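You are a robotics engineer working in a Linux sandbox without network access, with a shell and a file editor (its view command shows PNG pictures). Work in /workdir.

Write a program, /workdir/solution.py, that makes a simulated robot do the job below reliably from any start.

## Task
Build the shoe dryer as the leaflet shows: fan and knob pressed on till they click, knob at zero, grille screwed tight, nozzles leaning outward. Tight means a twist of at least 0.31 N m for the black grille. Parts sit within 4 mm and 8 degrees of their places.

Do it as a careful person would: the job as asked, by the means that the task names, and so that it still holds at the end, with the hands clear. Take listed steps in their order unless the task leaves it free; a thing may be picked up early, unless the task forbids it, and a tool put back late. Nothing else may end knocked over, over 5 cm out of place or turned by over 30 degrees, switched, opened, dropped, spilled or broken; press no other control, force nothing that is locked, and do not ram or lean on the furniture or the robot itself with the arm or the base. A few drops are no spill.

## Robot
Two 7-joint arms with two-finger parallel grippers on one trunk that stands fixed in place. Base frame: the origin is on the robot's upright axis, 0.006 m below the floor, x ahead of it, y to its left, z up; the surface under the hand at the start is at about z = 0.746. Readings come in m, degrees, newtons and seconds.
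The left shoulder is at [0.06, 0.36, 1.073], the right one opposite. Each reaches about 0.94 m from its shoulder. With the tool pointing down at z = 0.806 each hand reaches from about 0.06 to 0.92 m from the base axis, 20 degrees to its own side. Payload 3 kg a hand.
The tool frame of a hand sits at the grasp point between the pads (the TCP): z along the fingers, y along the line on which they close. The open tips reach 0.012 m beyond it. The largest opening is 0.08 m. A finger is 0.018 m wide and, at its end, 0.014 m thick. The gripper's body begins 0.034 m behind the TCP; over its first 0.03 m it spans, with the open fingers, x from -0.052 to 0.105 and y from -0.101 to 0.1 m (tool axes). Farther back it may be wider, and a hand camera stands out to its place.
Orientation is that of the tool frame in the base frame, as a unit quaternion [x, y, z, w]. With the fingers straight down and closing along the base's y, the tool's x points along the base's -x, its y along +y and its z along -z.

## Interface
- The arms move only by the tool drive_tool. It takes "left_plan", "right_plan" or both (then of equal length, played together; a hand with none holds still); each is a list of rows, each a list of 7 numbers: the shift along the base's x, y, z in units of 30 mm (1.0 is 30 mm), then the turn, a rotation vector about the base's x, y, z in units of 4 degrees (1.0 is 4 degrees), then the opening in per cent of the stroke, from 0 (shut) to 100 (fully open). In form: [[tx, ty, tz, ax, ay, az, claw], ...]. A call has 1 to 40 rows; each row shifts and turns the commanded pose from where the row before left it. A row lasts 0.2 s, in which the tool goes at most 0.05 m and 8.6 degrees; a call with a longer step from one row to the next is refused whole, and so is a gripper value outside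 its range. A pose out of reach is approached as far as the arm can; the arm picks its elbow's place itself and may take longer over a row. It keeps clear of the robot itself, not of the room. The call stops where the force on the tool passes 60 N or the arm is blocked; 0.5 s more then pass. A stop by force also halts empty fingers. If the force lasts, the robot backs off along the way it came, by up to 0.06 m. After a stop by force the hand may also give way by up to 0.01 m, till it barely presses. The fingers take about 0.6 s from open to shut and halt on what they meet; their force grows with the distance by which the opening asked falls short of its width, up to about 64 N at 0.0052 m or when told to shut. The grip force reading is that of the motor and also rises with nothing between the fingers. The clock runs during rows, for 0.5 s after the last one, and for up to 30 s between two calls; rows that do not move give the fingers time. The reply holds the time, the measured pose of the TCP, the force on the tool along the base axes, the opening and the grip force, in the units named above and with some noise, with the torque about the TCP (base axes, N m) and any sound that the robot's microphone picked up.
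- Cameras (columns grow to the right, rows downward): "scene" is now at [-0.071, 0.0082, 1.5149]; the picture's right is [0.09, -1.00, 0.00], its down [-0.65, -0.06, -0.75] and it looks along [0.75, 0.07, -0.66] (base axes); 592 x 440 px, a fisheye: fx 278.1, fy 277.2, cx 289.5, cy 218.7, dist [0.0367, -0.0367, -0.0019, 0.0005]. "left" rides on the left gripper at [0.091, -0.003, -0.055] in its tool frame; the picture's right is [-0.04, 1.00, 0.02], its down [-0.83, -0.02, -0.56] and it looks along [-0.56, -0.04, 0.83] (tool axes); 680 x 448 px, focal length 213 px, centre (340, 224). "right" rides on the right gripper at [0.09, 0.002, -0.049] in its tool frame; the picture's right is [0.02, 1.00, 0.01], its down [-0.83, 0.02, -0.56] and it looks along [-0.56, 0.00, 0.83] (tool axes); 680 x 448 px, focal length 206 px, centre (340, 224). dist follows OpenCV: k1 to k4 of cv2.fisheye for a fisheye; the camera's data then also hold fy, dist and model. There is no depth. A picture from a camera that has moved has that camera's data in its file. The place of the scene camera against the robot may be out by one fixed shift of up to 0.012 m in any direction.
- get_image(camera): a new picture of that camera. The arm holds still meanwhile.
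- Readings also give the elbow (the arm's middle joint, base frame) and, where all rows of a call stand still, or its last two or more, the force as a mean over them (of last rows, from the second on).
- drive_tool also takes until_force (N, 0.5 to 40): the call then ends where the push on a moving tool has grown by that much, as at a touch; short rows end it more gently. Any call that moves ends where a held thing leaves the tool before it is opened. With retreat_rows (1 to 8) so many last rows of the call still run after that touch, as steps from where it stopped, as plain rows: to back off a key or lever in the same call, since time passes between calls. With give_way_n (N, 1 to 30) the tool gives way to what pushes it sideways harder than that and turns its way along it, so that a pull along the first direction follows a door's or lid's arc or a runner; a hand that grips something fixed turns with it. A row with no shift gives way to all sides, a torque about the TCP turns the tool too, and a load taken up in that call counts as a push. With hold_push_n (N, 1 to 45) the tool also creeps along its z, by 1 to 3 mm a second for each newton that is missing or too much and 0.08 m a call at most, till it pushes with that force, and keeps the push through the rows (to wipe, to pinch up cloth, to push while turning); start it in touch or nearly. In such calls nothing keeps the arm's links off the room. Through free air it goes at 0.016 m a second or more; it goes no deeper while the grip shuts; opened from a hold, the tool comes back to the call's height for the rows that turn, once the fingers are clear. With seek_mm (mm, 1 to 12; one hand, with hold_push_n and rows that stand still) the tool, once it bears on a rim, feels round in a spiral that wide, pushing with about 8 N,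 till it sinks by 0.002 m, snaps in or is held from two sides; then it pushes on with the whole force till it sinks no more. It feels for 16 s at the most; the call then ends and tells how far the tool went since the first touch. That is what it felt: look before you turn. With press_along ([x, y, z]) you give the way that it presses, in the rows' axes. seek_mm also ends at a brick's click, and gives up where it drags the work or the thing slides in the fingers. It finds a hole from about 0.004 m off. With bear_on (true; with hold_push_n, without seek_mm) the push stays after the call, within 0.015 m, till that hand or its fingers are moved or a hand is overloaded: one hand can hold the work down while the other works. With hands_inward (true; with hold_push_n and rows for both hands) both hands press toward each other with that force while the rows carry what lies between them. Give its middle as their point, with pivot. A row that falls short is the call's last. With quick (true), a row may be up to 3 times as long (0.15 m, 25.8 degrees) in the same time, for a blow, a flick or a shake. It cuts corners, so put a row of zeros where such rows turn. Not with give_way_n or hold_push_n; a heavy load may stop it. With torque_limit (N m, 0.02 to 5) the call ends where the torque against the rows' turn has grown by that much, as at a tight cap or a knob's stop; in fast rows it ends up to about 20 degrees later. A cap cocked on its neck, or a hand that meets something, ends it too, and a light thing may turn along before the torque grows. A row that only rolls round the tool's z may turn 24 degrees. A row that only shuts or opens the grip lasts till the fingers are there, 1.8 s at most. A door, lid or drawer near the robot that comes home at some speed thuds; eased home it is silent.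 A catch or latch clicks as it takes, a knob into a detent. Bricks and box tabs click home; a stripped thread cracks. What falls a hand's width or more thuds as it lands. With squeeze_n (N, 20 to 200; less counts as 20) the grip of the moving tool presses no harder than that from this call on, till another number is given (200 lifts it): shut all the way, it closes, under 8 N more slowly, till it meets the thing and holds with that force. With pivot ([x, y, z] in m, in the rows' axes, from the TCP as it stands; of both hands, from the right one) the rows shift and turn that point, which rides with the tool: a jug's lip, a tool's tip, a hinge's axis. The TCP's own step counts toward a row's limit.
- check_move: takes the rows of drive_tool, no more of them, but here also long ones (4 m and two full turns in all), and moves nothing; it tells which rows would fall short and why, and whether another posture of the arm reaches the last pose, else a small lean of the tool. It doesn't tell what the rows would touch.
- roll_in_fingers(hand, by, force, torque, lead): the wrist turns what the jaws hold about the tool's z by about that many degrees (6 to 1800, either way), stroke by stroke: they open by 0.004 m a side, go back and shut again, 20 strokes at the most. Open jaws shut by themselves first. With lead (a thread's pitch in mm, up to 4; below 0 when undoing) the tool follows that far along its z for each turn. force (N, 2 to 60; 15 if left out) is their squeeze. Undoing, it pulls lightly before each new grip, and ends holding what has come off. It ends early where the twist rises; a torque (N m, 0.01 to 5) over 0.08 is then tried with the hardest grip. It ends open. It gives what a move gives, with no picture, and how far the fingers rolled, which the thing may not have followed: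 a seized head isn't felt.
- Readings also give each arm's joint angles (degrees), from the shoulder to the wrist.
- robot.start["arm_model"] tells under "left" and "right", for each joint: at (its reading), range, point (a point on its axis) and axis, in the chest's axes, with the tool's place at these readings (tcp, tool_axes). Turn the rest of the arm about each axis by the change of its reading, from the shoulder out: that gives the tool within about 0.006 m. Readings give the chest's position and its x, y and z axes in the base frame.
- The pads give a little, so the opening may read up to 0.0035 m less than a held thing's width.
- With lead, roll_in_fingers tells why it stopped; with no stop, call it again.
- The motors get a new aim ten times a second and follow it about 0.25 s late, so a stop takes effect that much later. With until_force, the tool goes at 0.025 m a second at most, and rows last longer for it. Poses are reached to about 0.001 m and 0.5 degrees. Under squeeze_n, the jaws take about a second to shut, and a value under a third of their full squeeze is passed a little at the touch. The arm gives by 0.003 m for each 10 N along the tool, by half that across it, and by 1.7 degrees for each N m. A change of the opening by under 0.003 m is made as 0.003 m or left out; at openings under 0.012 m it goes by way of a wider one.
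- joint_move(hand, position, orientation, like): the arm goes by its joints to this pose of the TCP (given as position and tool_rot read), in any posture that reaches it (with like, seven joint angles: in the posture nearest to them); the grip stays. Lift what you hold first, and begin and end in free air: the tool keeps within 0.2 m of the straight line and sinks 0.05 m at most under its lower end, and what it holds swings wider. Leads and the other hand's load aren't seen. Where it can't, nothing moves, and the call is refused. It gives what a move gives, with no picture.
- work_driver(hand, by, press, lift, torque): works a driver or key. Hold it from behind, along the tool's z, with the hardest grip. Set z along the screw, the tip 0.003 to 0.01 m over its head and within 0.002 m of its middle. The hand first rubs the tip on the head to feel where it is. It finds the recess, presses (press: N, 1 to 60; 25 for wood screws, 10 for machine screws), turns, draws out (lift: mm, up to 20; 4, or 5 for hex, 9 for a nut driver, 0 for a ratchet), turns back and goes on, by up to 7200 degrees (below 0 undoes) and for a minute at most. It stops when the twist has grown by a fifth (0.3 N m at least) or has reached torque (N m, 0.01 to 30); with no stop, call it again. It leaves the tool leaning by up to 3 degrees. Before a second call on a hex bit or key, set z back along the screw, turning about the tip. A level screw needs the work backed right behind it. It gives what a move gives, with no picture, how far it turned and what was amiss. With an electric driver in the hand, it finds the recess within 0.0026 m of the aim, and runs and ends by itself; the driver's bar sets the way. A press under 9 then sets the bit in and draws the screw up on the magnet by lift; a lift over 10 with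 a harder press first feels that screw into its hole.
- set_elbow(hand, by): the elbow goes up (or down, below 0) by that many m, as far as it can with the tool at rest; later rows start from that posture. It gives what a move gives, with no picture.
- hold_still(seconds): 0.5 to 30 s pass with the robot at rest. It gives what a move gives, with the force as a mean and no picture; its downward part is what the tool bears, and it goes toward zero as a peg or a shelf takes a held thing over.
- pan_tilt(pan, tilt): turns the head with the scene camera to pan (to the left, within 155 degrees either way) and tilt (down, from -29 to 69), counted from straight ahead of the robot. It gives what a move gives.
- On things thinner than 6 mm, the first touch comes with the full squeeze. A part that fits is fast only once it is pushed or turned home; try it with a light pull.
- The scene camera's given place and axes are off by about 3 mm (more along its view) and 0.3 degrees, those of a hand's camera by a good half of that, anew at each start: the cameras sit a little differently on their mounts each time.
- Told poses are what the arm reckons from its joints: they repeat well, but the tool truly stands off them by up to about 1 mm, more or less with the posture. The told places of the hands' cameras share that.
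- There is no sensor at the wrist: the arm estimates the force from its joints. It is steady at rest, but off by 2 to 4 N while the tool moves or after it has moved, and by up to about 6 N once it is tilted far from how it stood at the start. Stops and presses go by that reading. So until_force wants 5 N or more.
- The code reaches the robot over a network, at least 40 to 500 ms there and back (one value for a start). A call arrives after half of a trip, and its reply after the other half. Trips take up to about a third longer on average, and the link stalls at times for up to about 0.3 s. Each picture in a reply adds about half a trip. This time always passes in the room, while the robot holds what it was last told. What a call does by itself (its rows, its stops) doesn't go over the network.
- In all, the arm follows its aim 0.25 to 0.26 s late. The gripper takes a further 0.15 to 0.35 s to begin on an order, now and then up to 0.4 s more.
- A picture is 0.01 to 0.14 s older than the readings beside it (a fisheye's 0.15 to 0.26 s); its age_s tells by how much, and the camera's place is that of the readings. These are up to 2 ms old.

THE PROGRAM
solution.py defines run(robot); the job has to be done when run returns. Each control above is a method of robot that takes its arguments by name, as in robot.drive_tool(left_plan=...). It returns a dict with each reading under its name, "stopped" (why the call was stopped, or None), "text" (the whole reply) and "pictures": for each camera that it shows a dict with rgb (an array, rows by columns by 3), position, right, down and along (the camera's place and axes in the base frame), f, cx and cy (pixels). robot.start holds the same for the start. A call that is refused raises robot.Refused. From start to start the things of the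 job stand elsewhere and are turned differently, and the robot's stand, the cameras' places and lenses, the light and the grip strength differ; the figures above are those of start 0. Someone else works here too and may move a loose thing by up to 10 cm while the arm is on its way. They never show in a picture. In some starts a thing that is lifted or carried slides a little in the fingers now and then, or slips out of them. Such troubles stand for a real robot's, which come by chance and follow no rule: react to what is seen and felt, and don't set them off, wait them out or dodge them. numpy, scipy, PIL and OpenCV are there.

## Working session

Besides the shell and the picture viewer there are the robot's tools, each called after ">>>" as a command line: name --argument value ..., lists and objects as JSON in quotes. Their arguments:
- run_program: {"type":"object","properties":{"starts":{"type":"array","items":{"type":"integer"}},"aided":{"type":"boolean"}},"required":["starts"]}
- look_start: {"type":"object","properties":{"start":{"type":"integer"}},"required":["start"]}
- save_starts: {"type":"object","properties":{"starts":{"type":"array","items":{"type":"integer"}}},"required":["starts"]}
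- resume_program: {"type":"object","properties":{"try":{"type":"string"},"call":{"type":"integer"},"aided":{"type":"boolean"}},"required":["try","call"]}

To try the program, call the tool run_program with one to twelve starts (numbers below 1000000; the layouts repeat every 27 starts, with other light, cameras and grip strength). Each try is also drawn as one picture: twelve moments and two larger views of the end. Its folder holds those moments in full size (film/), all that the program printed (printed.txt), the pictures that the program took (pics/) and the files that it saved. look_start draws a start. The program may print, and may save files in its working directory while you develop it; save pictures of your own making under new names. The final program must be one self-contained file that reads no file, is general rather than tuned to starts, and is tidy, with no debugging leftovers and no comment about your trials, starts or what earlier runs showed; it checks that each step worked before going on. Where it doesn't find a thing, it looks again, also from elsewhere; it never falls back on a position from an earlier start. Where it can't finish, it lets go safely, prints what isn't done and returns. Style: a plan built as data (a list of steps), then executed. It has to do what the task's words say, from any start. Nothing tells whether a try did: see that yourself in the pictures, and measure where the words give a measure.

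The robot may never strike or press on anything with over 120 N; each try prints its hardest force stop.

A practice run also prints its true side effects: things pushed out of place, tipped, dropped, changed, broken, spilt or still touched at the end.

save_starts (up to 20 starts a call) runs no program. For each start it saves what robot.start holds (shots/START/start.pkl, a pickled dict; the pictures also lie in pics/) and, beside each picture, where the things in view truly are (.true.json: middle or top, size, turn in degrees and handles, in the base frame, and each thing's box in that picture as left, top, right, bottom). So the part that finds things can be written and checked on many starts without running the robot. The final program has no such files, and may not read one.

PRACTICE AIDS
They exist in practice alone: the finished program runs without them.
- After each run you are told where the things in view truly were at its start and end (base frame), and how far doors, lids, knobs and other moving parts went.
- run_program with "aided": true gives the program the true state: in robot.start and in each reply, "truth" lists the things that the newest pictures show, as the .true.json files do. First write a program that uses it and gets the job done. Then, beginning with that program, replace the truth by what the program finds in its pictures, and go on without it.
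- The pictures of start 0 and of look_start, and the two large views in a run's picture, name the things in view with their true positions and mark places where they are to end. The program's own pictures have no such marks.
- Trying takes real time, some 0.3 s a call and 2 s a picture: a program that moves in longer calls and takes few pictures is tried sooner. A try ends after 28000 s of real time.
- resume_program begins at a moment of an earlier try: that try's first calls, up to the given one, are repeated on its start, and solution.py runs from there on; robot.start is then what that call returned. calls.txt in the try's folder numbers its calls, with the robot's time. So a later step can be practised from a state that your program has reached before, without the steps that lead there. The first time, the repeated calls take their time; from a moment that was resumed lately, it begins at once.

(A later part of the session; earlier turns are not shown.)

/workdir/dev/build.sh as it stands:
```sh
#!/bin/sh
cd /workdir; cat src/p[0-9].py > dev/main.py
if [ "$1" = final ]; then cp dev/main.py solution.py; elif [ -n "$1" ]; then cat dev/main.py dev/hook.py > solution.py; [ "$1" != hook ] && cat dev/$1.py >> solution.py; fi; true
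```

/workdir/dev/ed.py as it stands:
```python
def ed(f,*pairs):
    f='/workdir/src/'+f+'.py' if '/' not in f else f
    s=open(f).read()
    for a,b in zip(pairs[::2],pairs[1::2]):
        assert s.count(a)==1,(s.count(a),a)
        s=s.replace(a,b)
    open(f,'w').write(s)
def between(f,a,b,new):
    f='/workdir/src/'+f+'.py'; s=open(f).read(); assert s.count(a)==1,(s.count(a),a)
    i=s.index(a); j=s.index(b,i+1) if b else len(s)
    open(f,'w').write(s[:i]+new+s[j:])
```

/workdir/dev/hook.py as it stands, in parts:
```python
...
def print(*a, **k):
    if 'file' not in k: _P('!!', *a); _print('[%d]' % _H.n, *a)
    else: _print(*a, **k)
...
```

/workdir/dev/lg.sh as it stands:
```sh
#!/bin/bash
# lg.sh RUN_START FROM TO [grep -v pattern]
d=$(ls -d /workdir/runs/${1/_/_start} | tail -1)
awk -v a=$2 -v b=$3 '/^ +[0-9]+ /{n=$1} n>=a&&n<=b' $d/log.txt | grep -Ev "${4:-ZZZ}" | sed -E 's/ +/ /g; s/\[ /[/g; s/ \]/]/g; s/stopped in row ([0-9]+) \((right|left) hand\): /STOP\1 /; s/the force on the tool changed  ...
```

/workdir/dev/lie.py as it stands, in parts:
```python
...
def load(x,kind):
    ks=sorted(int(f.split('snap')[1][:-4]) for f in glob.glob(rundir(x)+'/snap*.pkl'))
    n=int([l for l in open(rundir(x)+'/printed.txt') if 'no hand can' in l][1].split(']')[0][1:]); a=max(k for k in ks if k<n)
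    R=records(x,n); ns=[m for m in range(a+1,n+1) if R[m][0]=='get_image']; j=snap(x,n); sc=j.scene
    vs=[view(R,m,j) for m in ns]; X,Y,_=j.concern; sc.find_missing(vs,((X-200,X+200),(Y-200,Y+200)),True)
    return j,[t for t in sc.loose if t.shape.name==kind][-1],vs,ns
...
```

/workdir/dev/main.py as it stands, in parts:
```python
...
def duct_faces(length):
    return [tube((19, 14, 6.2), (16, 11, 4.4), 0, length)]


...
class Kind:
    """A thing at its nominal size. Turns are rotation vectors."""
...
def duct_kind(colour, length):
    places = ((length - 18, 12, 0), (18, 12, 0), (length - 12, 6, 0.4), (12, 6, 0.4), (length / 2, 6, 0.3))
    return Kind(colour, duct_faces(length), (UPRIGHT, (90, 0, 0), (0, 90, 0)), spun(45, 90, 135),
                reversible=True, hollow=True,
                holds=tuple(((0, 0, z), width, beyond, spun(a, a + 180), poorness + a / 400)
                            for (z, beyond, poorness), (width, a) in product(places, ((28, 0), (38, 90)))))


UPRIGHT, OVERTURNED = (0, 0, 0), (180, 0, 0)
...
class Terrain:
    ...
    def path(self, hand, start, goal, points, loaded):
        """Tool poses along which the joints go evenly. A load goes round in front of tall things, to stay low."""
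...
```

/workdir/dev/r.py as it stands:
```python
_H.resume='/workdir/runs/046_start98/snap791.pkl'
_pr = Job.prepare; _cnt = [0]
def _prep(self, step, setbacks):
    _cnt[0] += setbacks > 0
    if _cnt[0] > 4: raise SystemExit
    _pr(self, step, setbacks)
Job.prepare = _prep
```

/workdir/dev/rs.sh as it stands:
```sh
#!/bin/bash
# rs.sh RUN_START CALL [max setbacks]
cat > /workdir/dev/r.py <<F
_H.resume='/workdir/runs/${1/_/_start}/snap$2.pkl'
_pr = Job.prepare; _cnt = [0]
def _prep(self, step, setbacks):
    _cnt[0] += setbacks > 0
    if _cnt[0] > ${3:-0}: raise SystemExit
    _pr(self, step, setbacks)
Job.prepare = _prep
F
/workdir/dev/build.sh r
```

View /workdir/view/a.png

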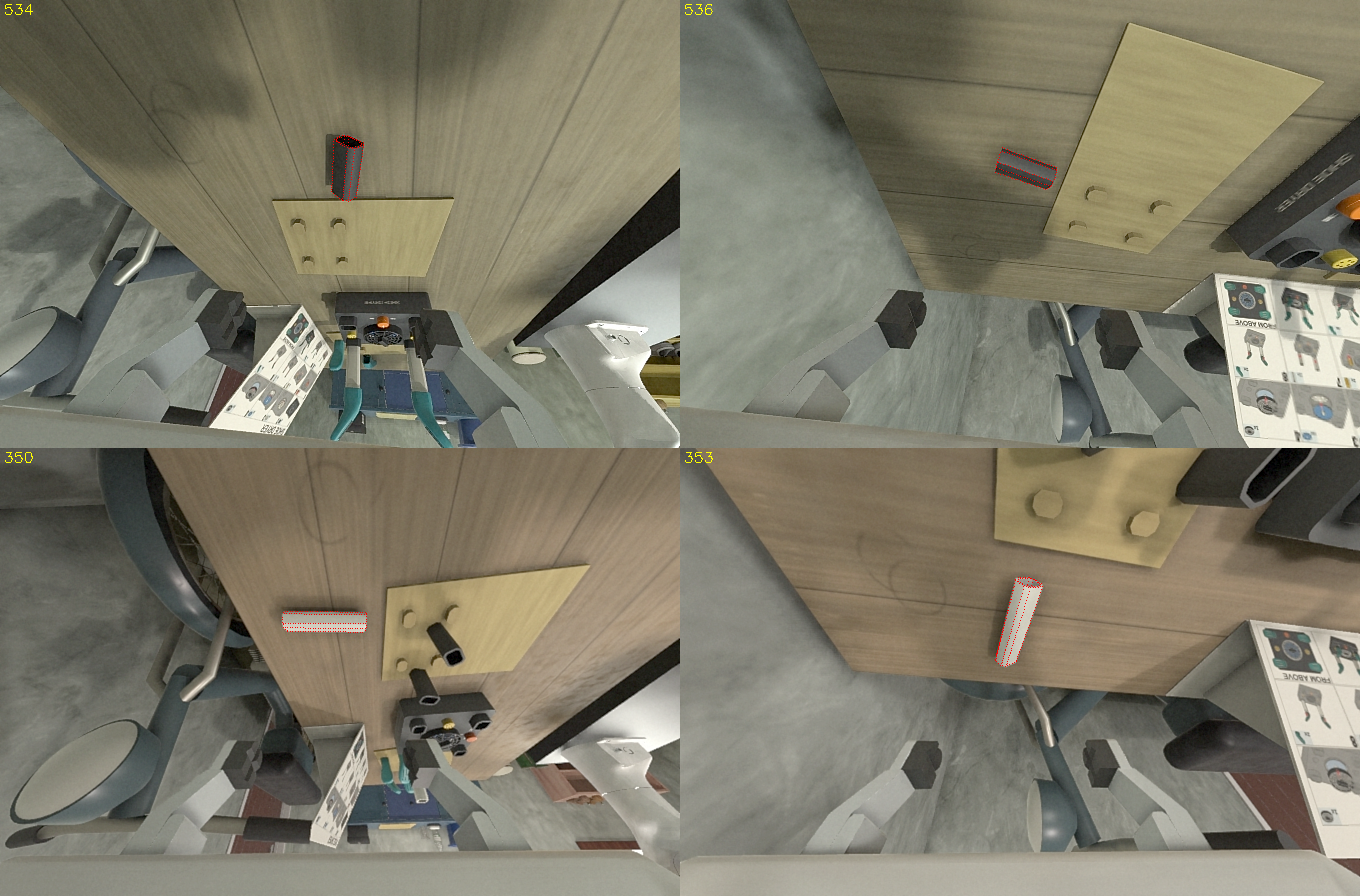

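```bash
cd /workdir/dev; python3 - <<'E'
from ed import *
ed('p1','''    return Kind(colour, duct_faces(length), (UPRIGHT''','''    flats = ((28, 0, 0), (38, 90, 0.2), (38, 45, 3), (38, 135, 3))
    return Kind(colour, duct_faces(length), (UPRIGHT''','''poorness + a / 400)
                            for (z, beyond, poorness), (width, a) in product(places, ((28, 0), (38, 90)))))''','''poorness + narrowness)
                            for (z, beyond, poorness), (width, a, narrowness) in product(places, flats)))''')
E
./build.sh; sed -n '/^def sightings/,$p' ../src/p2.py; grep -n "_restore" -A14 hook.py | head -40; grep "== STEP" ../runs/051_start117/log.txt | sed -n 12,14p;  grep "== STEP" ../runs/051_start129/log.txt | sed -n 7,9p
```

```text
def sightings(shape, views, known, area, levels, tumbled=False):
    """Poses over the area and on one of the levels at which all views show the shape's colour, the best first."""
    plain = ("white", "paper", "grey", "black")
    confusing = [t for t in known if t.shape.kind.colour in (plain if shape.kind.colour in plain else shape.kind.colour)]
    evidence = []
    for view in views:
        colour = view.colours[shape.kind.colour]
        weight = np.where(view.covered(known), colour, 1) * ~view.covered(confusing)
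        weight[[0, -1]] = weight[:, [0, -1]] = 0
        evidence.append(np.dstack([colour * weight, weight]))

    def filled(points):
        total = sum(view.sample(image, moved(view.inward, points.reshape(-1, 3))) for view, image in zip(views, evidence))
        return ((total[:, 0] / (total[:, 1] + 0.5)) ** 3).reshape(points.shape[:-1])

    def dropped(poses, level):
        poses[:, 2, 3] = level - (poses[:, 2, :3] @ shape.corners.T).min(1)
        return poses, filled(moved(poses, shape.core)).mean(1) - filled(moved(poses, shape.halo)).mean(1)

    count, kept, brood = 1440, 24, 12
    seeds = lattice(*(np.arange(low, high, 7) for low, high in area), min(levels) + np.array([15, 40, 75]))
    chance = filled(seeds) ** 2 + 1e-12
    seeds = seeds[RANDOM.choice(len(seeds), count, p=chance / chance.sum())]
    rests = RANDOM.normal(0, 90, (count, 3)) if tumbled else np.resize(shape.kind.rests, (count, 3))
    poses = shift(*seeds.T) @ turn(z=shape.kind.swing * RANDOM.uniform(-1, 1, count)) @ turn(*rests.T) @ shift(*-shape.middle)
    level = RANDOM.choice(levels, count)
    poses, merit = dropped(poses, level)
    best = merit.reshape(-1, kept).argmax(0) * kept + np.arange(kept)
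    poses, level = poses[best], np.repeat(level[best], brood)
    for width in (1, 1, 0.7, 0.5, 0.35, 0.25, 0.15):
        spread = width * np.array([shape.radius / 7, shape.radius / 7, 0, 20 * tumbled, 20 * tumbled, 25])
        changes = RANDOM.normal(0, spread, (kept, brood, 6))
        changes[:, 0] = 0
        middles = shift(*moved(poses, shape.middle[None]).T).swapaxes(0, 1)
        poses, merit = dropped((middles @ frame(changes) @ inv(middles) @ poses[:, None]).reshape(-1, 4, 4), level)
        best = merit.reshape(kept, brood).argmax(1) + brood * np.arange(kept)
        poses, merit = poses[best], merit[best]
    found = []
    for k in np.argsort(-merit):
        body = moved(poses[k], shape.core)
        if merit[k] > max(0.03, 0.4 * merit.max()) and all(
                cKDTree(moved(t.pose, shape.skin[:1500])).query(body)[0].mean() > shape.radius / 12 for t in found):
            found.append(Thing(shape, poses[k]))
    return found


def levelled(thing):
    """The thing tipped about its middle into the nearest way in which it rests on a table."""
    ups = turn(*np.transpose(thing.shape.kind.rests))[:, 2, :3] @ thing.pose[:3, :3].T
    up = max((*ups, *-ups), key=lambda axis: axis[2])
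    tip = np.cross(up, (0, 0, 1))
    tip *= angle(up, np.eye(3)[2]) / (norm(tip) + 1e-12) * (up[2] > 0.98)
    return Thing(thing.shape, shift(*thing.middle) @ turn(*tip) @ shift(*-thing.middle) @ thing.pose)


def recognise(guess, views, others, spread):
    """The best fit near a guess, of all the turns in which the thing looks alike, and its likeness."""
    shape = guess.shape
    views = sorted((v for v in views if v.shows(moved(v.inward, guess.middle))[0]),
                   key=lambda v: norm(v.told[:3, 3] - guess.middle))[:5]
    others = [t for t in others if norm(t.middle - guess.middle) < t.shape.radius + shape.radius + 120]

    def best_of(things):
        return max(((likeness(thing, views, others) or 0, thing) for thing in things), key=lambda pair: pair[0])

    first = fit(guess, views, others, spread)
    thing = best_of([first] + [fit(twin, views, others, spread) for twin in twins(first, shape.kind.alike)])[1]
    thing = as_marked(thing, views, others, lambda twin: 0.2 * twin.pose[2, 2])
    score, thing = best_of([thing, fit(thing, views, others, np.divide(spread, 2))])
    flat_score, flat = best_of([fit(levelled(thing), views, others, (1, 1, 1, 0, 0, 3), search=False)])
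    tipped = norm(way(thing.pose, flat.pose)[3:5]) > 3.5 and score > flat_score + 0.04
    return (0.85 * score, thing) if tipped else (max(score, flat_score), flat)
62:def _restore(path):
63-    import io
64-    class U(_pk.Unpickler):
65-        def persistent_load(s, p): return globals()[p[1]] if p[0] == 'cls' else KINDS[p[1]]
66-    job, state = U(io.BytesIO(_pk.load(open(path, 'rb')))).load(); RANDOM.bit_generator.state = state
67-    return job
68-_wrap(Job, 'prepare', _snap)
69-def _route(self, r, c, step, *a, **k):
70-    if r: _P('  ROUTE', r[0].shape.name, r[0].middle, *['%s %s g%d lean%.0f' % (m.action, m.hand, m.grip, angle((m.place @ self.grips[r[0].shape.name].poses[m.grip])[:3, 2], DOWN[:3, 2])) for m in r[1]])
71-_wrap(Job, 'route', None, _route)
72-_wrap(Job, 'follow_held', lambda s, *a, **k: s.held.pose.copy(), lambda s, r, c, *a, **k: _P('      held', s.held.shape.name, _H.prev and round(float(_H.prev), 2), _H.last and round(float(_H.last), 2), way(c, s.held.pose), _err(s.carried)))
73-_wrap(Scene, 'follow', lambda s, t, *a, **k: t.pose.copy(), lambda s, r, c, t, *a, **k: _P('      follow', t.shape.name, _H.last and round(float(_H.last), 2), way(c, t.pose), _err(t), '' if r else 'LOST'))
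74-_wrap(Scene, 'search', None, lambda s, r, c, shape, *a, **k: _P('      search', shape.name, r and (r.middle, _err(r))))
75-_wrap(Scene, 'survey', None, lambda s, r, c: _P('  SURVEY scale %.4f table %.1f' % (s.base.shape.scale, s.table), *[way(np.eye(4), m) for m in s.rig.mounts.values()], s.missing()))
76-_wrap(Job, 'gauge', None, lambda s, r, c, step, hand, part: _P('      gauge %.1f' % (part.foot - s.scene.seat(step)[2, 3])))
--
85:        _H.n = int(_H.resume.split('snap')[1][:-4]); job = _restore(_H.resume); init = Job.__init__
86-        def again(self, r):
87-            init(self, r); fresh = self.__dict__.copy(); self.__dict__.update(job.__dict__)
88-            for part in ('rig', 'scene'):
89-                for key, v in fresh[part].__dict__.items(): getattr(self, part).__dict__.setdefault(key, v)
90-            self.rig.robot = r
91-        Job.__init__ = again
92-    _run(_Rec(robot))
93-    print('time', _H.t, 'cpu %.0f' % _tm.process_time())
94-_gs = ground_stays
95-def ground_stays(*a):
96-    _H.gs = _gs(*a); return _H.gs
97-_wrap(Job, 'lifts_alone', None, lambda s, r, c, hand, *a: _P('      LOAD %.1f stays %.2f' % (s.rig.idle[hand][2] - _H.w[2], _H.gs), s.held.shape.name, 'free' if r else 'STUCK', 'foot %.1f' % (s.picked.foot - s.scene.table), [(x['name'][:3], round(1000 * (x['foot_top_z'][1] - x['foot_top_z'][0]))) for x in _H.truth or [] if 'board' in x['name']]))
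98-_wrap(Rig, 'weigh', None, lambda s, r, *a: setattr(_H, 'w', r))
== STEP first short duct 0 call 499 t 858.6 cpu 147
== STEP second short duct 0 call 525 t 899.5 cpu 151
== STEP second short duct 1 call 525 t 899.5 cpu 169
== STEP first long duct 0 call 315 t 454.1 cpu 131
== STEP second long duct 0 call 339 t 488.2 cpu 136
== STEP second long duct 1 call 339 t 488.2 cpu 147
```

```bash
cd /workdir/dev; grep -n "def _snap" -A12 hook.py | cut -c1-200; ./rs.sh 051_117 525 3
```

```text
51:def _snap(self, step, setbacks):
52-    _H.job = self; robot = self.rig.robot; self.rig.robot = None; g = self.grips; self.grips = {}
53-    _pk.dump(_plain((self, RANDOM.bit_generator.state)), open(f'snap{_H.n}.pkl', 'wb')); self.rig.robot = robot; self.grips = g
54-    _P('== STEP', step.name, setbacks, 'call', _H.n, 't', _H.t, 'cpu %.0f' % _tm.process_time())
55-def _plain(o, memo=None):
56-    import io
57-    class P(_pk.Pickler):
58-        def persistent_id(s, x):
59-            if isinstance(x, type) and globals().get(x.__name__) is x and x.__module__ == Job.__module__: return ('cls', x.__name__)
60-            if isinstance(x, Kind): return ('kind', [k for k in KINDS if KINDS[k] is x][0])
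61-    b = io.BytesIO(); P(b).dump(o); return b.getvalue()
62-def _restore(path):
63-    import io
```

>>> resume_program --try "051_start117" --call 525

```text
start 117: the program ran to its end; ended at 1153 s after 132 calls; force stops 0; side effects: none; picture: runs/052_start117/film.png
truly, at the start (base frame, m): shoe dryer base middle [0.632, 0.213, 0.788], turned 1.0 degrees; short black duct middle [0.766, 0.022, 0.795], turned -43.0 degrees; teal nozzle middle [0.759, 0.549, 0.806], turned 100.0 degrees; short black duct middle [0.689, -0.239, 0.767], turned 170.0 degrees; teal nozzle middle [0.668, 0.661, 0.771], turned 105.0 degrees; long white duct middle [0.792, -0.073, 0.823], turned 154.0 degrees; teal nozzle middle [0.777, 0.448, 0.806], turned -80.0 degrees; long white duct middle [0.703, -0.083, 0.823], turned 108.0 degrees; teal nozzle middle [0.709, 0.436, 0.806], turned -80.0 degrees; yellow charcoal cartridge middle [0.634, -0.14, 0.781], turned -92.0 degrees; yellow charcoal cartridge middle [0.572, -0.137, 0.781], turned -92.0 degrees; blue filter middle [0.502, 0.514, 0.763], turned 26.0 degrees; white fan wheel middle [0.605, -0.034, 0.77], turned -92.0 degrees; black grille middle [0.616, 0.403, 0.774], turned -152.0 degrees; orange timer knob middle [0.614, 0.514, 0.765], turned 45.0 degrees; duct board middle [0.679, -0.075, 0.759], turned -92.0 degrees
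truly, at the end (base frame, m): shoe dryer base middle [0.632, 0.213, 0.788], turned 1.0 degrees; short black duct middle [0.552, 0.139, 0.844], turned 1.0 degrees; teal nozzle middle [0.724, 0.287, 0.969], turned 1.0 degrees; short black duct middle [0.715, 0.143, 0.844], turned -179.0 degrees; teal nozzle middle [0.539, 0.139, 0.912], turned -179.0 degrees; long white duct middle [0.712, 0.287, 0.873], turned 1.0 degrees; teal nozzle middle [0.729, 0.143, 0.912], turned 1.0 degrees; long white duct middle [0.549, 0.283, 0.873], turned -179.0 degrees; teal nozzle middle [0.535, 0.282, 0.969], turned -178.0 degrees; yellow charcoal cartridge middle [0.713, 0.215, 0.798], turned -100.0 degrees; yellow charcoal cartridge middle [0.551, 0.212, 0.798], turned -102.0 degrees; blue filter middle [0.631, 0.213, 0.813], turned 179.0 degrees; black grille middle [0.632, 0.213, 0.823], turned 116.0 degrees; orange timer knob middle [0.634, 0.134, 0.815], turned 2.0 degrees
[657] The shoe dryer is built.
[657] time 1152.7 cpu 35
```

```bash
cd /workdir/dev; W=150 ./lg.sh 052_117 538 590 | grep -v "travel\|joint\|follow base\|reach/drive" | head -60; ./rs.sh 051_129 339 3
```

```text
 538 img right look_around/look_at/look
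 search short duct (array([689.7, -239.7, 769.]), '')
 ROUTE short duct [689.7 -239.7 769.] pick right g1052 lean40 set_down right g1052 lean50
 542 img right approach/watch/look
 follow short duct 0.62 [-0.6 -0.1 -0.2 -0. -0.2 0.1] 
 544 t962 R approach/lower/drive 7 [0.2 -0.2 -31.6] until_force=6 -> [684. -270.1 773.5] F [-0.4 -0.2 -2.2] Tz 0.13 w45.1 E38
 short 0.1
 545 img right approach/watch/look
 follow short duct 0.45 [0.3 0.1 -0.5 -0.1 -0.2 -0.2] 
 547 t967 R take_hold/close_on/grip 1 [0. 0. 0.] -> [684.1 -270.2 773.6] F [-0.2 0.2 -3.1] Tz 0.15 w35.6 E39
 548 img right lifts_alone/watch/look
 held short duct 0.66 0.62 [-1.1 -0.3 2.4 -1.1 -0.3 -0.7] 
 551 img right lifts_alone/watch/look
 held short duct 0.61 0.57 [0.1 0. 0.1 0. 0. 0.] 
 LOAD 1.4 stays 0.43 short duct free foot -0.1 []
 555 img right set_down/watch/look
 held short duct 0.44 0.29 [-0.3 0.4 -0.1 0. -0. 0.] 
 557 t986 R set_down/lower/drive 5 [-0. -0.1 -22.] until_force=6 -> [338.7 203.7 818.6] F [1.4 1.7 1.9] Tz 0.1 w35.6 E63 STOP5 force
 short 6.5
 558 t988 R release/lift_off/grip 1 [0. 0. 0.] -> [338.6 203.6 818.6] F [1.2 1.5 1.6] Tz 0.09 w45.5 E63
 559 t989 R lift_off/back_out/drive 4 [-0.2 -0.4 41.4] -> [338.9 202.7 860.3] F [0. 1.2 1.] Tz -0.2 w45.5 E61
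 560 img right set_down/watch/look
 follow short duct 0.55 [1.8 0. -0.4 -0.1 -0.4 -4.4] 
 ROUTE short duct [333.5 205.4 788.] pick right g21 lean10 insert right g21 lean10
 563 img right approach/watch/look
 follow short duct 0.54 [-0. -0.3 -0.1 0. 0.1 2.4] 
 565 t998 R approach/lower/drive 8 [0.1 -0. -35.] until_force=6 -> [333.1 205.1 808.] F [0.3 1.8 1.] Tz 0.15 w35.6 E45
 short -0.8
 566 img right approach/watch/look
 follow short duct 0.48 [-0.7 -0.2 -0. -0. 0.1 0.5] 
 569 t1004 R take_hold/close_on/grip 1 [0. 0. 0.] -> [333.3 205.3 808.2] F [1.2 1.6 1.] Tz 0.08 w26.6 E45
 570 img right lifts_alone/watch/look
 held short duct 0.47 0.27 [0.1 0.1 0.1 -0.1 -0. 0.] 
 573 img right lifts_alone/watch/look
 held short duct 0.5 0.27 [0.1 -0.4 0. -0. 0. -0.1] 
 LOAD 0.6 stays 0.26 short duct free foot -0.6 []
 578 img right insert/watch/look
 held short duct 0.48 0.28 [0. -0. -0. 0. 0. -0.1] 
 580 img right insert/watch/look
 held short duct 0.41 0.24 [0. 0. -0. 0. 0. 0.1] 
 581 t1024 R goes_in/lower/drive 7 [0.1 -0. -32.9] until_force=6 -> [715.7 143. 865.3] F [1.1 0.5 0.1] Tz 0.09 w26.4 E21 STOP7 force
 short 6.6
 582 t1026 R release/lift_off/grip 1 [0. 0. 0.] -> [715.4 142. 865.5] F [1. 0.6 -0.9] Tz 0.16 w36.5 E22
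 583 t1028 R lift_off/back_out/drive 5 [-0.2 -1. 52.4] -> [715.5 140.7 917.2] F [0.9 1.7 -1.5] Tz 0.02 w36.5 E20
 584 img right gauge/watch/look
 follow short duct 0.41 [0. -0.2 -0.4 0.2 -0.1 -0.] 
 gauge -0.4
== STEP first low nozzle 0 call 584 t 1027.8 cpu 31
 ROUTE nozzle [776.3 448.1 807.7] pick left g13 lean15 insert left g13 lean15
```

>>> resume_program --try "051_start129" --call 339

```text
start 129: the program ran to its end; ended at 870 s after 276 calls; force stops 0; side effects: none; picture: runs/053_start129/film.png
truly, at the start (base frame, m): shoe dryer base middle [0.648, 0.02, 0.771], turned -95.0 degrees; short black duct middle [0.705, -0.194, 0.778], turned 158.0 degrees; teal nozzle middle [0.791, 0.416, 0.789], turned -144.0 degrees; short black duct middle [0.68, -0.297, 0.778], turned -64.0 degrees; teal nozzle middle [0.717, 0.378, 0.789], turned 97.0 degrees; long white duct middle [0.663, -0.382, 0.807], turned -64.0 degrees; teal nozzle middle [0.802, 0.277, 0.789], turned -83.0 degrees; long white duct middle [0.87, -0.364, 0.75], turned -103.0 degrees; teal nozzle middle [0.735, 0.239, 0.789], turned 66.0 degrees; yellow charcoal cartridge middle [0.582, -0.336, 0.764], turned -96.0 degrees; yellow charcoal cartridge middle [0.521, -0.33, 0.764], turned -96.0 degrees; blue filter middle [0.546, 0.401, 0.748], turned 152.0 degrees; white fan wheel middle [0.56, -0.228, 0.753], turned -96.0 degrees; black grille middle [0.576, 0.222, 0.757], turned 126.0 degrees; orange timer knob middle [0.648, 0.337, 0.748], turned 33.0 degrees; duct board middle [0.632, -0.274, 0.742], turned -96.0 degrees
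truly, at the end (base frame, m): shoe dryer base middle [0.647, 0.021, 0.771], turned -95.0 degrees; short black duct middle [0.569, -0.054, 0.828], turned 85.0 degrees; teal nozzle middle [0.711, -0.079, 0.953], turned -94.0 degrees; short black duct middle [0.582, 0.108, 0.828], turned -94.0 degrees; teal nozzle middle [0.728, 0.109, 0.953], turned 86.0 degrees; long white duct middle [0.726, 0.096, 0.856], turned 85.0 degrees; teal nozzle middle [0.583, 0.122, 0.896], turned 85.0 degrees; long white duct middle [0.713, -0.066, 0.856], turned -94.0 degrees; teal nozzle middle [0.567, -0.067, 0.896], turned -95.0 degrees; yellow charcoal cartridge middle [0.641, -0.061, 0.781], turned -24.0 degrees; yellow charcoal cartridge middle [0.654, 0.102, 0.781], turned -24.0 degrees; blue filter middle [0.648, 0.022, 0.797], turned 125.0 degrees; black grille middle [0.647, 0.021, 0.806], turned -147.0 degrees; orange timer knob middle [0.568, 0.028, 0.798], turned -95.0 degrees
[615] The shoe dryer is built.
[615] time 870.3 cpu 44
```

>>> save_starts --starts '[1003,1004,1006,1007,1008,1011,1012,1013,1016,1017,1020,1022,1023,1024,1030,1031,1033,1034,1035,1038]'

```text
shots/1003: start.pkl, pics/000_scene.true.json, pics/000_right.true.json, pics/000_left.true.json
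shots/1004: start.pkl, pics/000_scene.true.json, pics/000_right.true.json, pics/000_left.true.json
shots/1006: start.pkl, pics/000_scene.true.json, pics/000_right.true.json, pics/000_left.true.json
shots/1007: start.pkl, pics/000_scene.true.json, pics/000_right.true.json, pics/000_left.true.json
shots/1008: start.pkl, pics/000_scene.true.json, pics/000_right.true.json, pics/000_left.true.json
shots/1011: start.pkl, pics/000_scene.true.json, pics/000_right.true.json, pics/000_left.true.json
shots/1012: start.pkl, pics/000_scene.true.json, pics/000_right.true.json, pics/000_left.true.json
shots/1013: start.pkl, pics/000_scene.true.json, pics/000_right.true.json, pics/000_left.true.json
shots/1016: start.pkl, pics/000_scene.true.json, pics/000_right.true.json, pics/000_left.true.json
shots/1017: start.pkl, pics/000_scene.true.json, pics/000_right.true.json, pics/000_left.true.json
shots/1020: start.pkl, pics/000_scene.true.json, pics/000_right.true.json, pics/000_left.true.json
shots/1022: start.pkl, pics/000_scene.true.json, pics/000_right.true.json, pics/000_left.true.json
shots/1023: start.pkl, pics/000_scene.true.json, pics/000_right.true.json, pics/000_left.true.json
shots/1024: start.pkl, pics/000_scene.true.json, pics/000_right.true.json, pics/000_left.true.json
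shots/1030: start.pkl, pics/000_scene.true.json, pics/000_right.true.json, pics/000_left.true.json
shots/1031: start.pkl, pics/000_scene.true.json, pics/000_right.true.json, pics/000_left.true.json
shots/1033: start.pkl, pics/000_scene.true.json, pics/000_right.true.json, pics/000_left.true.json
shots/1034: start.pkl, pics/000_scene.true.json, pics/000_right.true.json, pics/000_left.true.json
shots/1035: start.pkl, pics/000_scene.true.json, pics/000_right.true.json, pics/000_left.true.json
shots/1038: start.pkl, pics/000_scene.true.json, pics/000_right.true.json, pics/000_left.true.json
```

```bash
cd /workdir; head -c 700 shots/1003/pics/000_scene.true.json; echo; python3 -c "
L=[4,5,7,8,9,12,13,14,17,18,21,23,24,25]
import os
a=[999+27*k+l for k in range(8) for l in L if not os.path.exists('shots/%d'%(999+27*k+l))]
for i in range(0,len(a),20): print(a[i:i+20])"
```

```text
{"time_s": 0.0, "things": [{"name": "shoe dryer base", "centre": [0.75, -0.088, 0.773], "size": [0.23, 0.211, 0.079], "yaw": -104.0, "tilt": 0, "foot_top_z": [0.734, 0.812], "box": [298, 218, 364, 273]}, {"name": "short black duct", "centre": [0.824, -0.321, 0.78], "size": [0.036, 0.027, 0.077], "yaw": 104.0, "tilt": 0, "foot_top_z": [0.741, 0.818], "box": [386, 221, 392, 239]}, {"name": "teal nozzle", "centre": [0.935, 0.242, 0.791], "size": [0.07, 0.045, 0.099], "yaw": 82.0, "tilt": 0, "foot_top_z": [0.742, 0.84], "box": [248, 199, 266, 220]}, {"name": "short black duct", "centre": [0.695, -0.412, 0.78], "size": [0.036, 0.027, 0.077], "yaw": -112.0, "tilt": 0, "foot_top_z": [0.741, 0.818],
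[1039, 1040, 1043, 1044, 1047, 1049, 1050, 1051, 1057, 1058, 1060, 1061, 1062, 1065, 1066, 1067, 1070, 1071, 1074, 1076]
[1077, 1078, 1084, 1085, 1087, 1088, 1089, 1092, 1093, 1094, 1097, 1098, 1101, 1103, 1104, 1105, 1111, 1112, 1114, 1115]
[1116, 1119, 1120, 1121, 1124, 1125, 1128, 1130, 1131, 1132, 1138, 1139, 1141, 1142, 1143, 1146, 1147, 1148, 1151, 1152]
[1155, 1157, 1158, 1159, 1165, 1166, 1168, 1169, 1170, 1173, 1174, 1175, 1178, 1179, 1182, 1184, 1185, 1186, 1192, 1193]
[1195, 1196, 1197, 1200, 1201, 1202, 1205, 1206, 1209, 1211, 1212, 1213]
```

>>> save_starts --starts '[1039,1040,1043,1044,1047,1049,1050,1051,1057,1058,1060,1061,1062,1065,1066,1067,1070,1071,1074,1076]'

```text
shots/1039: start.pkl, pics/000_scene.true.json, pics/000_right.true.json, pics/000_left.true.json
shots/1040: start.pkl, pics/000_scene.true.json, pics/000_right.true.json, pics/000_left.true.json
shots/1043: start.pkl, pics/000_scene.true.json, pics/000_right.true.json, pics/000_left.true.json
shots/1044: start.pkl, pics/000_scene.true.json, pics/000_right.true.json, pics/000_left.true.json
shots/1047: start.pkl, pics/000_scene.true.json, pics/000_right.true.json, pics/000_left.true.json
shots/1049: start.pkl, pics/000_scene.true.json, pics/000_right.true.json, pics/000_left.true.json
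shots/1050: start.pkl, pics/000_scene.true.json, pics/000_right.true.json, pics/000_left.true.json
shots/1051: start.pkl, pics/000_scene.true.json, pics/000_right.true.json, pics/000_left.true.json
shots/1057: start.pkl, pics/000_scene.true.json, pics/000_right.true.json, pics/000_left.true.json
shots/1058: start.pkl, pics/000_scene.true.json, pics/000_right.true.json, pics/000_left.true.json
shots/1060: start.pkl, pics/000_scene.true.json, pics/000_right.true.json, pics/000_left.true.json
shots/1061: start.pkl, pics/000_scene.true.json, pics/000_right.true.json, pics/000_left.true.json
shots/1062: start.pkl, pics/000_scene.true.json, pics/000_right.true.json, pics/000_left.true.json
shots/1065: start.pkl, pics/000_scene.true.json, pics/000_right.true.json, pics/000_left.true.json
shots/1066: start.pkl, pics/000_scene.true.json, pics/000_right.true.json, pics/000_left.true.json
shots/1067: start.pkl, pics/000_scene.true.json, pics/000_right.true.json, pics/000_left.true.json
shots/1070: start.pkl, pics/000_scene.true.json, pics/000_right.true.json, pics/000_left.true.json
shots/1071: start.pkl, pics/000_scene.true.json, pics/000_right.true.json, pics/000_left.true.json
shots/1074: start.pkl, pics/000_scene.true.json, pics/000_right.true.json, pics/000_left.true.json
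shots/1076: start.pkl, pics/000_scene.true.json, pics/000_right.true.json, pics/000_left.true.json
```

>>> save_starts --starts '[1077,1078,1084,1085,1087,1088,1089,1092,1093,1094,1097,1098,1101,1103,1104,1105,1111,1112,1114,1115]'

```text
shots/1077: start.pkl, pics/000_scene.true.json, pics/000_right.true.json, pics/000_left.true.json
shots/1078: start.pkl, pics/000_scene.true.json, pics/000_right.true.json, pics/000_left.true.json
shots/1084: start.pkl, pics/000_scene.true.json, pics/000_right.true.json, pics/000_left.true.json
shots/1085: start.pkl, pics/000_scene.true.json, pics/000_right.true.json, pics/000_left.true.json
shots/1087: start.pkl, pics/000_scene.true.json, pics/000_right.true.json, pics/000_left.true.json
shots/1088: start.pkl, pics/000_scene.true.json, pics/000_right.true.json, pics/000_left.true.json
shots/1089: start.pkl, pics/000_scene.true.json, pics/000_right.true.json, pics/000_left.true.json
shots/1092: start.pkl, pics/000_scene.true.json, pics/000_right.true.json, pics/000_left.true.json
shots/1093: start.pkl, pics/000_scene.true.json, pics/000_right.true.json, pics/000_left.true.json
shots/1094: start.pkl, pics/000_scene.true.json, pics/000_right.true.json, pics/000_left.true.json
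shots/1097: start.pkl, pics/000_scene.true.json, pics/000_right.true.json, pics/000_left.true.json
shots/1098: start.pkl, pics/000_scene.true.json, pics/000_right.true.json, pics/000_left.true.json
shots/1101: start.pkl, pics/000_scene.true.json, pics/000_right.true.json, pics/000_left.true.json
shots/1103: start.pkl, pics/000_scene.true.json, pics/000_right.true.json, pics/000_left.true.json
shots/1104: start.pkl, pics/000_scene.true.json, pics/000_right.true.json, pics/000_left.true.json
shots/1105: start.pkl, pics/000_scene.true.json, pics/000_right.true.json, pics/000_left.true.json
shots/1111: start.pkl, pics/000_scene.true.json, pics/000_right.true.json, pics/000_left.true.json
shots/1112: start.pkl, pics/000_scene.true.json, pics/000_right.true.json, pics/000_left.true.json
shots/1114: start.pkl, pics/000_scene.true.json, pics/000_right.true.json, pics/000_left.true.json
shots/1115: start.pkl, pics/000_scene.true.json, pics/000_right.true.json, pics/000_left.true.json
```

>>> save_starts --starts '[1116,1119,1120,1121,1124,1125,1128,1130,1131,1132,1138,1139,1141,1142,1143,1146,1147,1148,1151,1152]'

```text
shots/1116: start.pkl, pics/000_scene.true.json, pics/000_right.true.json, pics/000_left.true.json
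shots/1119: start.pkl, pics/000_scene.true.json, pics/000_right.true.json, pics/000_left.true.json
shots/1120: start.pkl, pics/000_scene.true.json, pics/000_right.true.json, pics/000_left.true.json
shots/1121: start.pkl, pics/000_scene.true.json, pics/000_right.true.json, pics/000_left.true.json
shots/1124: start.pkl, pics/000_scene.true.json, pics/000_right.true.json, pics/000_left.true.json
shots/1125: start.pkl, pics/000_scene.true.json, pics/000_right.true.json, pics/000_left.true.json
shots/1128: start.pkl, pics/000_scene.true.json, pics/000_right.true.json, pics/000_left.true.json
shots/1130: start.pkl, pics/000_scene.true.json, pics/000_right.true.json, pics/000_left.true.json
shots/1131: start.pkl, pics/000_scene.true.json, pics/000_right.true.json, pics/000_left.true.json
shots/1132: start.pkl, pics/000_scene.true.json, pics/000_right.true.json, pics/000_left.true.json
shots/1138: start.pkl, pics/000_scene.true.json, pics/000_right.true.json, pics/000_left.true.json
shots/1139: start.pkl, pics/000_scene.true.json, pics/000_right.true.json, pics/000_left.true.json
shots/1141: start.pkl, pics/000_scene.true.json, pics/000_right.true.json, pics/000_left.true.json
shots/1142: start.pkl, pics/000_scene.true.json, pics/000_right.true.json, pics/000_left.true.json
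shots/1143: start.pkl, pics/000_scene.true.json, pics/000_right.true.json, pics/000_left.true.json
shots/1146: start.pkl, pics/000_scene.true.json, pics/000_right.true.json, pics/000_left.true.json
shots/1147: start.pkl, pics/000_scene.true.json, pics/000_right.true.json, pics/000_left.true.json
shots/1148: start.pkl, pics/000_scene.true.json, pics/000_right.true.json, pics/000_left.true.json
shots/1151: start.pkl, pics/000_scene.true.json, pics/000_right.true.json, pics/000_left.true.json
shots/1152: start.pkl, pics/000_scene.true.json, pics/000_right.true.json, pics/000_left.true.json
```

```bash
cd /workdir; cat > dev/ly.py <<'E'
import json,glob,collections,numpy as np
out=collections.defaultdict(list)
for d in glob.glob('/workdir/shots/*'):
    n=int(d.split('/')[-1]); T={}
    for f in glob.glob(d+'/pics/*.true.json'):
        for t in json.load(open(f))['things']: T[t['name'],tuple(t['centre'])]=t
    b=[t for t in T.values() if 'base' in t['name']]
    if not b: continue
    z=b[0]['foot_top_z'][0]
    for t in T.values():
        if t.get('tilt',0)>3 and any(k in t['name'] for k in ('duct','nozzle','cart','knob','fan','filter','grille')) and n>999:
            c=np.array(t['centre'])*1000; r=min(np.linalg.norm(c-(60,s*360,1073)) for s in (1,-1))
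            out[n%27,t['name'].split()[0]].append('%d:(%d,%d)t%d y%d h%d-%d r%d'%(n,c[0],c[1],t['tilt'],t['yaw'],*np.round((np.array(t['foot_top_z'])-z)*1000),r))
for k in sorted(out): print(k,' | '.join(sorted(out[k])))
E
python3 dev/ly.py
```

```text
(4, 'black') 1003:(662,117)t6 y56 h-2-45 r722 | 1030:(662,117)t6 y56 h-2-45 r722 | 1057:(661,117)t6 y56 h-2-45 r722 | 1084:(661,116)t6 y56 h-2-45 r722 | 1111:(661,116)t6 y56 h-2-45 r722 | 1138:(661,116)t6 y56 h-2-45 r722
(4, 'yellow') 1003:(614,-482)t90 y-21 h-4-28 r654 | 1030:(648,-481)t90 y162 h-6-29 r683 | 1057:(646,-482)t90 y160 h-6-29 r682 | 1084:(649,-478)t90 y162 h-6-29 r683 | 1111:(647,-482)t90 y160 h-6-29 r682 | 1138:(647,-479)t90 y161 h-6-29 r682
(5, 'short') 1004:(845,-419)t90 y21 h0-28 r849 | 1031:(842,-415)t90 y20 h0-28 r846 | 1058:(842,-426)t90 y23 h0-28 r847 | 1085:(847,-421)t90 y23 h0-28 r851 | 1112:(845,-422)t90 y19 h0-28 r849 | 1139:(840,-418)t90 y19 h0-28 r844
(7, 'yellow') 1006:(969,-309)t90 y-176 h-5-29 r964 | 1033:(930,-310)t90 y7 h-5-28 r927 | 1060:(929,-304)t90 y6 h-5-28 r927 | 1087:(930,-313)t90 y7 h-5-28 r927 | 1114:(930,-305)t90 y7 h-5-28 r928 | 1141:(929,-300)t90 y6 h-5-28 r927
(8, 'yellow') 1007:(787,-397)t90 y8 h-4-28 r796 | 1034:(787,-393)t90 y11 h-4-28 r796 | 1061:(787,-393)t90 y9 h-4-28 r796 | 1088:(786,-389)t90 y10 h-4-28 r795 | 1115:(786,-392)t90 y8 h-4-28 r795 | 1142:(787,-392)t90 y11 h-4-28 r796
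(9, 'blue') 1008:(502,514)t9 y26 h-1-29 r561 | 1035:(502,514)t9 y26 h-1-29 r561 | 1062:(502,514)t9 y26 h-1-29 r561 | 1089:(502,514)t9 y26 h-1-29 r561 | 1116:(502,514)t9 y26 h-1-29 r561 | 1143:(502,514)t9 y26 h-1-29 r561
(9, 'short') 1008:(682,-239)t90 y174 h0-27 r705 | 1035:(692,-238)t90 y171 h-4-41 r712 | 1062:(676,-235)t90 y169 h0-27 r700 | 1089:(677,-238)t90 y171 h0-27 r701 | 1116:(677,-237)t90 y170 h0-27 r701 | 1143:(692,-242)t90 y169 h-4-41 r712
(9, 'teal') 1008:(608,648)t131 y93 h-42-76 r691 | 1035:(602,656)t131 y85 h-42-76 r689 | 1062:(594,660)t131 y79 h-42-76 r685 | 1089:(594,635)t131 y72 h-42-76 r674 | 1116:(661,663)t73 y106 h-25-69 r737 | 1143:(669,671)t73 y94 h-25-69 r747
(12, 'black') 1011:(479,255)t6 y-19 h-2-45 r529 | 1038:(479,255)t6 y-19 h-2-45 r529 | 1065:(479,255)t6 y-19 h-2-45 r529 | 1092:(479,255)t6 y-19 h-2-45 r529 | 1119:(479,255)t6 y-19 h-2-45 r529 | 1146:(479,255)t6 y-19 h-2-45 r529
(12, 'short') 1011:(745,-69)t90 y167 h0-26 r808 | 1038:(758,-68)t90 y150 h0-26 r819 | 1065:(748,-47)t90 y145 h-4-39 r816 | 1092:(757,-54)t90 y158 h0-26 r823 | 1119:(756,-55)t90 y165 h0-26 r822 | 1146:(758,-52)t90 y154 h0-26 r825
(13, 'short') 1012:(905,-312)t90 y75 h0-27 r903 | 1039:(909,-310)t90 y83 h0-27 r907 | 1066:(912,-306)t90 y77 h0-27 r910 | 1093:(909,-311)t90 y75 h0-27 r907 | 1120:(914,-251)t90 y-103 h0-27 r917 | 1147:(910,-301)t90 y81 h0-27 r908
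(14, 'teal') 1013:(728,617)t131 y168 h-44-77 r780 | 1040:(739,594)t131 y151 h-44-77 r782 | 1067:(752,626)t131 y154 h-44-77 r803 | 1094:(728,602)t131 y156 h-44-77 r775 | 1121:(731,609)t131 y166 h-44-77 r780 | 1148:(732,608)t131 y160 h-44-77 r780
(17, 'short') 1016:(846,-373)t90 y-106 h0-26 r848 | 1043:(850,-377)t90 y-107 h0-26 r852 | 1070:(852,-382)t90 y-111 h0-26 r854 | 1097:(849,-374)t90 y-109 h0-26 r851 | 1124:(851,-378)t90 y-113 h0-26 r853 | 1151:(854,-380)t90 y-112 h0-26 r856
(18, 'blue') 1017:(583,521)t8 y-125 h-3-28 r633 | 1044:(583,521)t8 y-125 h-3-28 r633 | 1071:(583,521)t8 y-125 h-3-28 r633 | 1098:(583,521)t8 y-125 h-3-28 r633 | 1125:(583,521)t8 y-125 h-3-28 r633 | 1152:(583,521)t8 y-125 h-3-28 r633
(18, 'short') 1017:(887,-50)t90 y129 h0-26 r938 | 1044:(882,-55)t90 y122 h0-26 r932 | 1071:(877,-41)t90 y120 h0-26 r932 | 1098:(884,-60)t90 y130 h0-26 r932 | 1125:(897,-79)t90 y122 h0-36 r936 | 1152:(885,-55)t90 y123 h0-26 r935
(21, 'long') 1020:(869,-365)t90 y-105 h-4-41 r871 | 1047:(858,-378)t90 y-105 h0-27 r862 | 1074:(857,-375)t90 y-105 h0-27 r861 | 1101:(854,-375)t90 y-105 h0-27 r858 | 1128:(849,-372)t90 y-103 h0-27 r854
(23, 'black') 1022:(488,494)t6 y-6 h-1-45 r540 | 1049:(490,494)t6 y-6 h-1-45 r542 | 1076:(489,494)t6 y-6 h-1-45 r541 | 1103:(489,494)t6 y-6 h-1-45 r541 | 1130:(489,494)t6 y-6 h-1-45 r541
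(23, 'blue') 1022:(460,675)t6 y-115 h-2-26 r597 | 1049:(460,675)t6 y-116 h-2-26 r597 | 1076:(460,675)t6 y-116 h-2-26 r597 | 1103:(460,675)t6 y-116 h-2-26 r597 | 1130:(460,675)t6 y-116 h-2-26 r597
(23, 'long') 1022:(797,-154)t90 y-78 h0-38 r823 | 1022:(865,-165)t90 y-1 h0-38 r882 | 1049:(797,-158)t90 y-79 h0-38 r822 | 1049:(884,-163)t90 y180 h0-28 r902 | 1076:(797,-157)t90 y-78 h0-38 r823 | 1076:(868,-158)t90 y-180 h-4-42 r886 | 1103:(798,-162)t90 y-79 h0-38 r822 | 1103:(887,-161)t90 y175 h0-28 r905 | 1130:(797,-152)t90 y102 h0-38 r824 | 1130:(855,-163)t90 y171 h0-38 r873
(23, 'yellow') 1022:(829,-112)t90 y-177 h-5-30 r865 | 1049:(820,-109)t90 y-176 h-2-28 r858 | 1076:(815,-104)t90 y-175 h-5-30 r855 | 1103:(836,-107)t90 y-176 h-3-29 r873 | 1130:(828,-107)t90 y180 h-5-30 r866
(24, 'long') 1023:(891,233)t90 y-3 h0-28 r895 | 1050:(826,243)t90 y-179 h0-28 r834 | 1077:(805,238)t90 y-174 h0-37 r814 | 1104:(806,237)t90 y5 h0-37 r815 | 1131:(894,234)t90 y-2 h0-28 r898
(25, 'long') 1024:(831,-177)t90 y-177 h0-27 r858 | 1051:(828,-181)t90 y-180 h0-27 r854 | 1078:(830,-179)t90 y-178 h0-27 r856 | 1105:(856,-186)t90 y-175 h0-36 r876 | 1132:(828,-179)t90 y179 h0-27 r854
```

```bash
cd /workdir/dev; ./build.sh hook; tail -2 ../solution.py | cut -c1-80
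```

```text
_wrap(Job, 'lifts_alone', None, lambda s, r, c, hand, *a: _P('      LOAD %.1f st
_wrap(Rig, 'weigh', None, lambda s, r, *a: setattr(_H, 'w', r))
```

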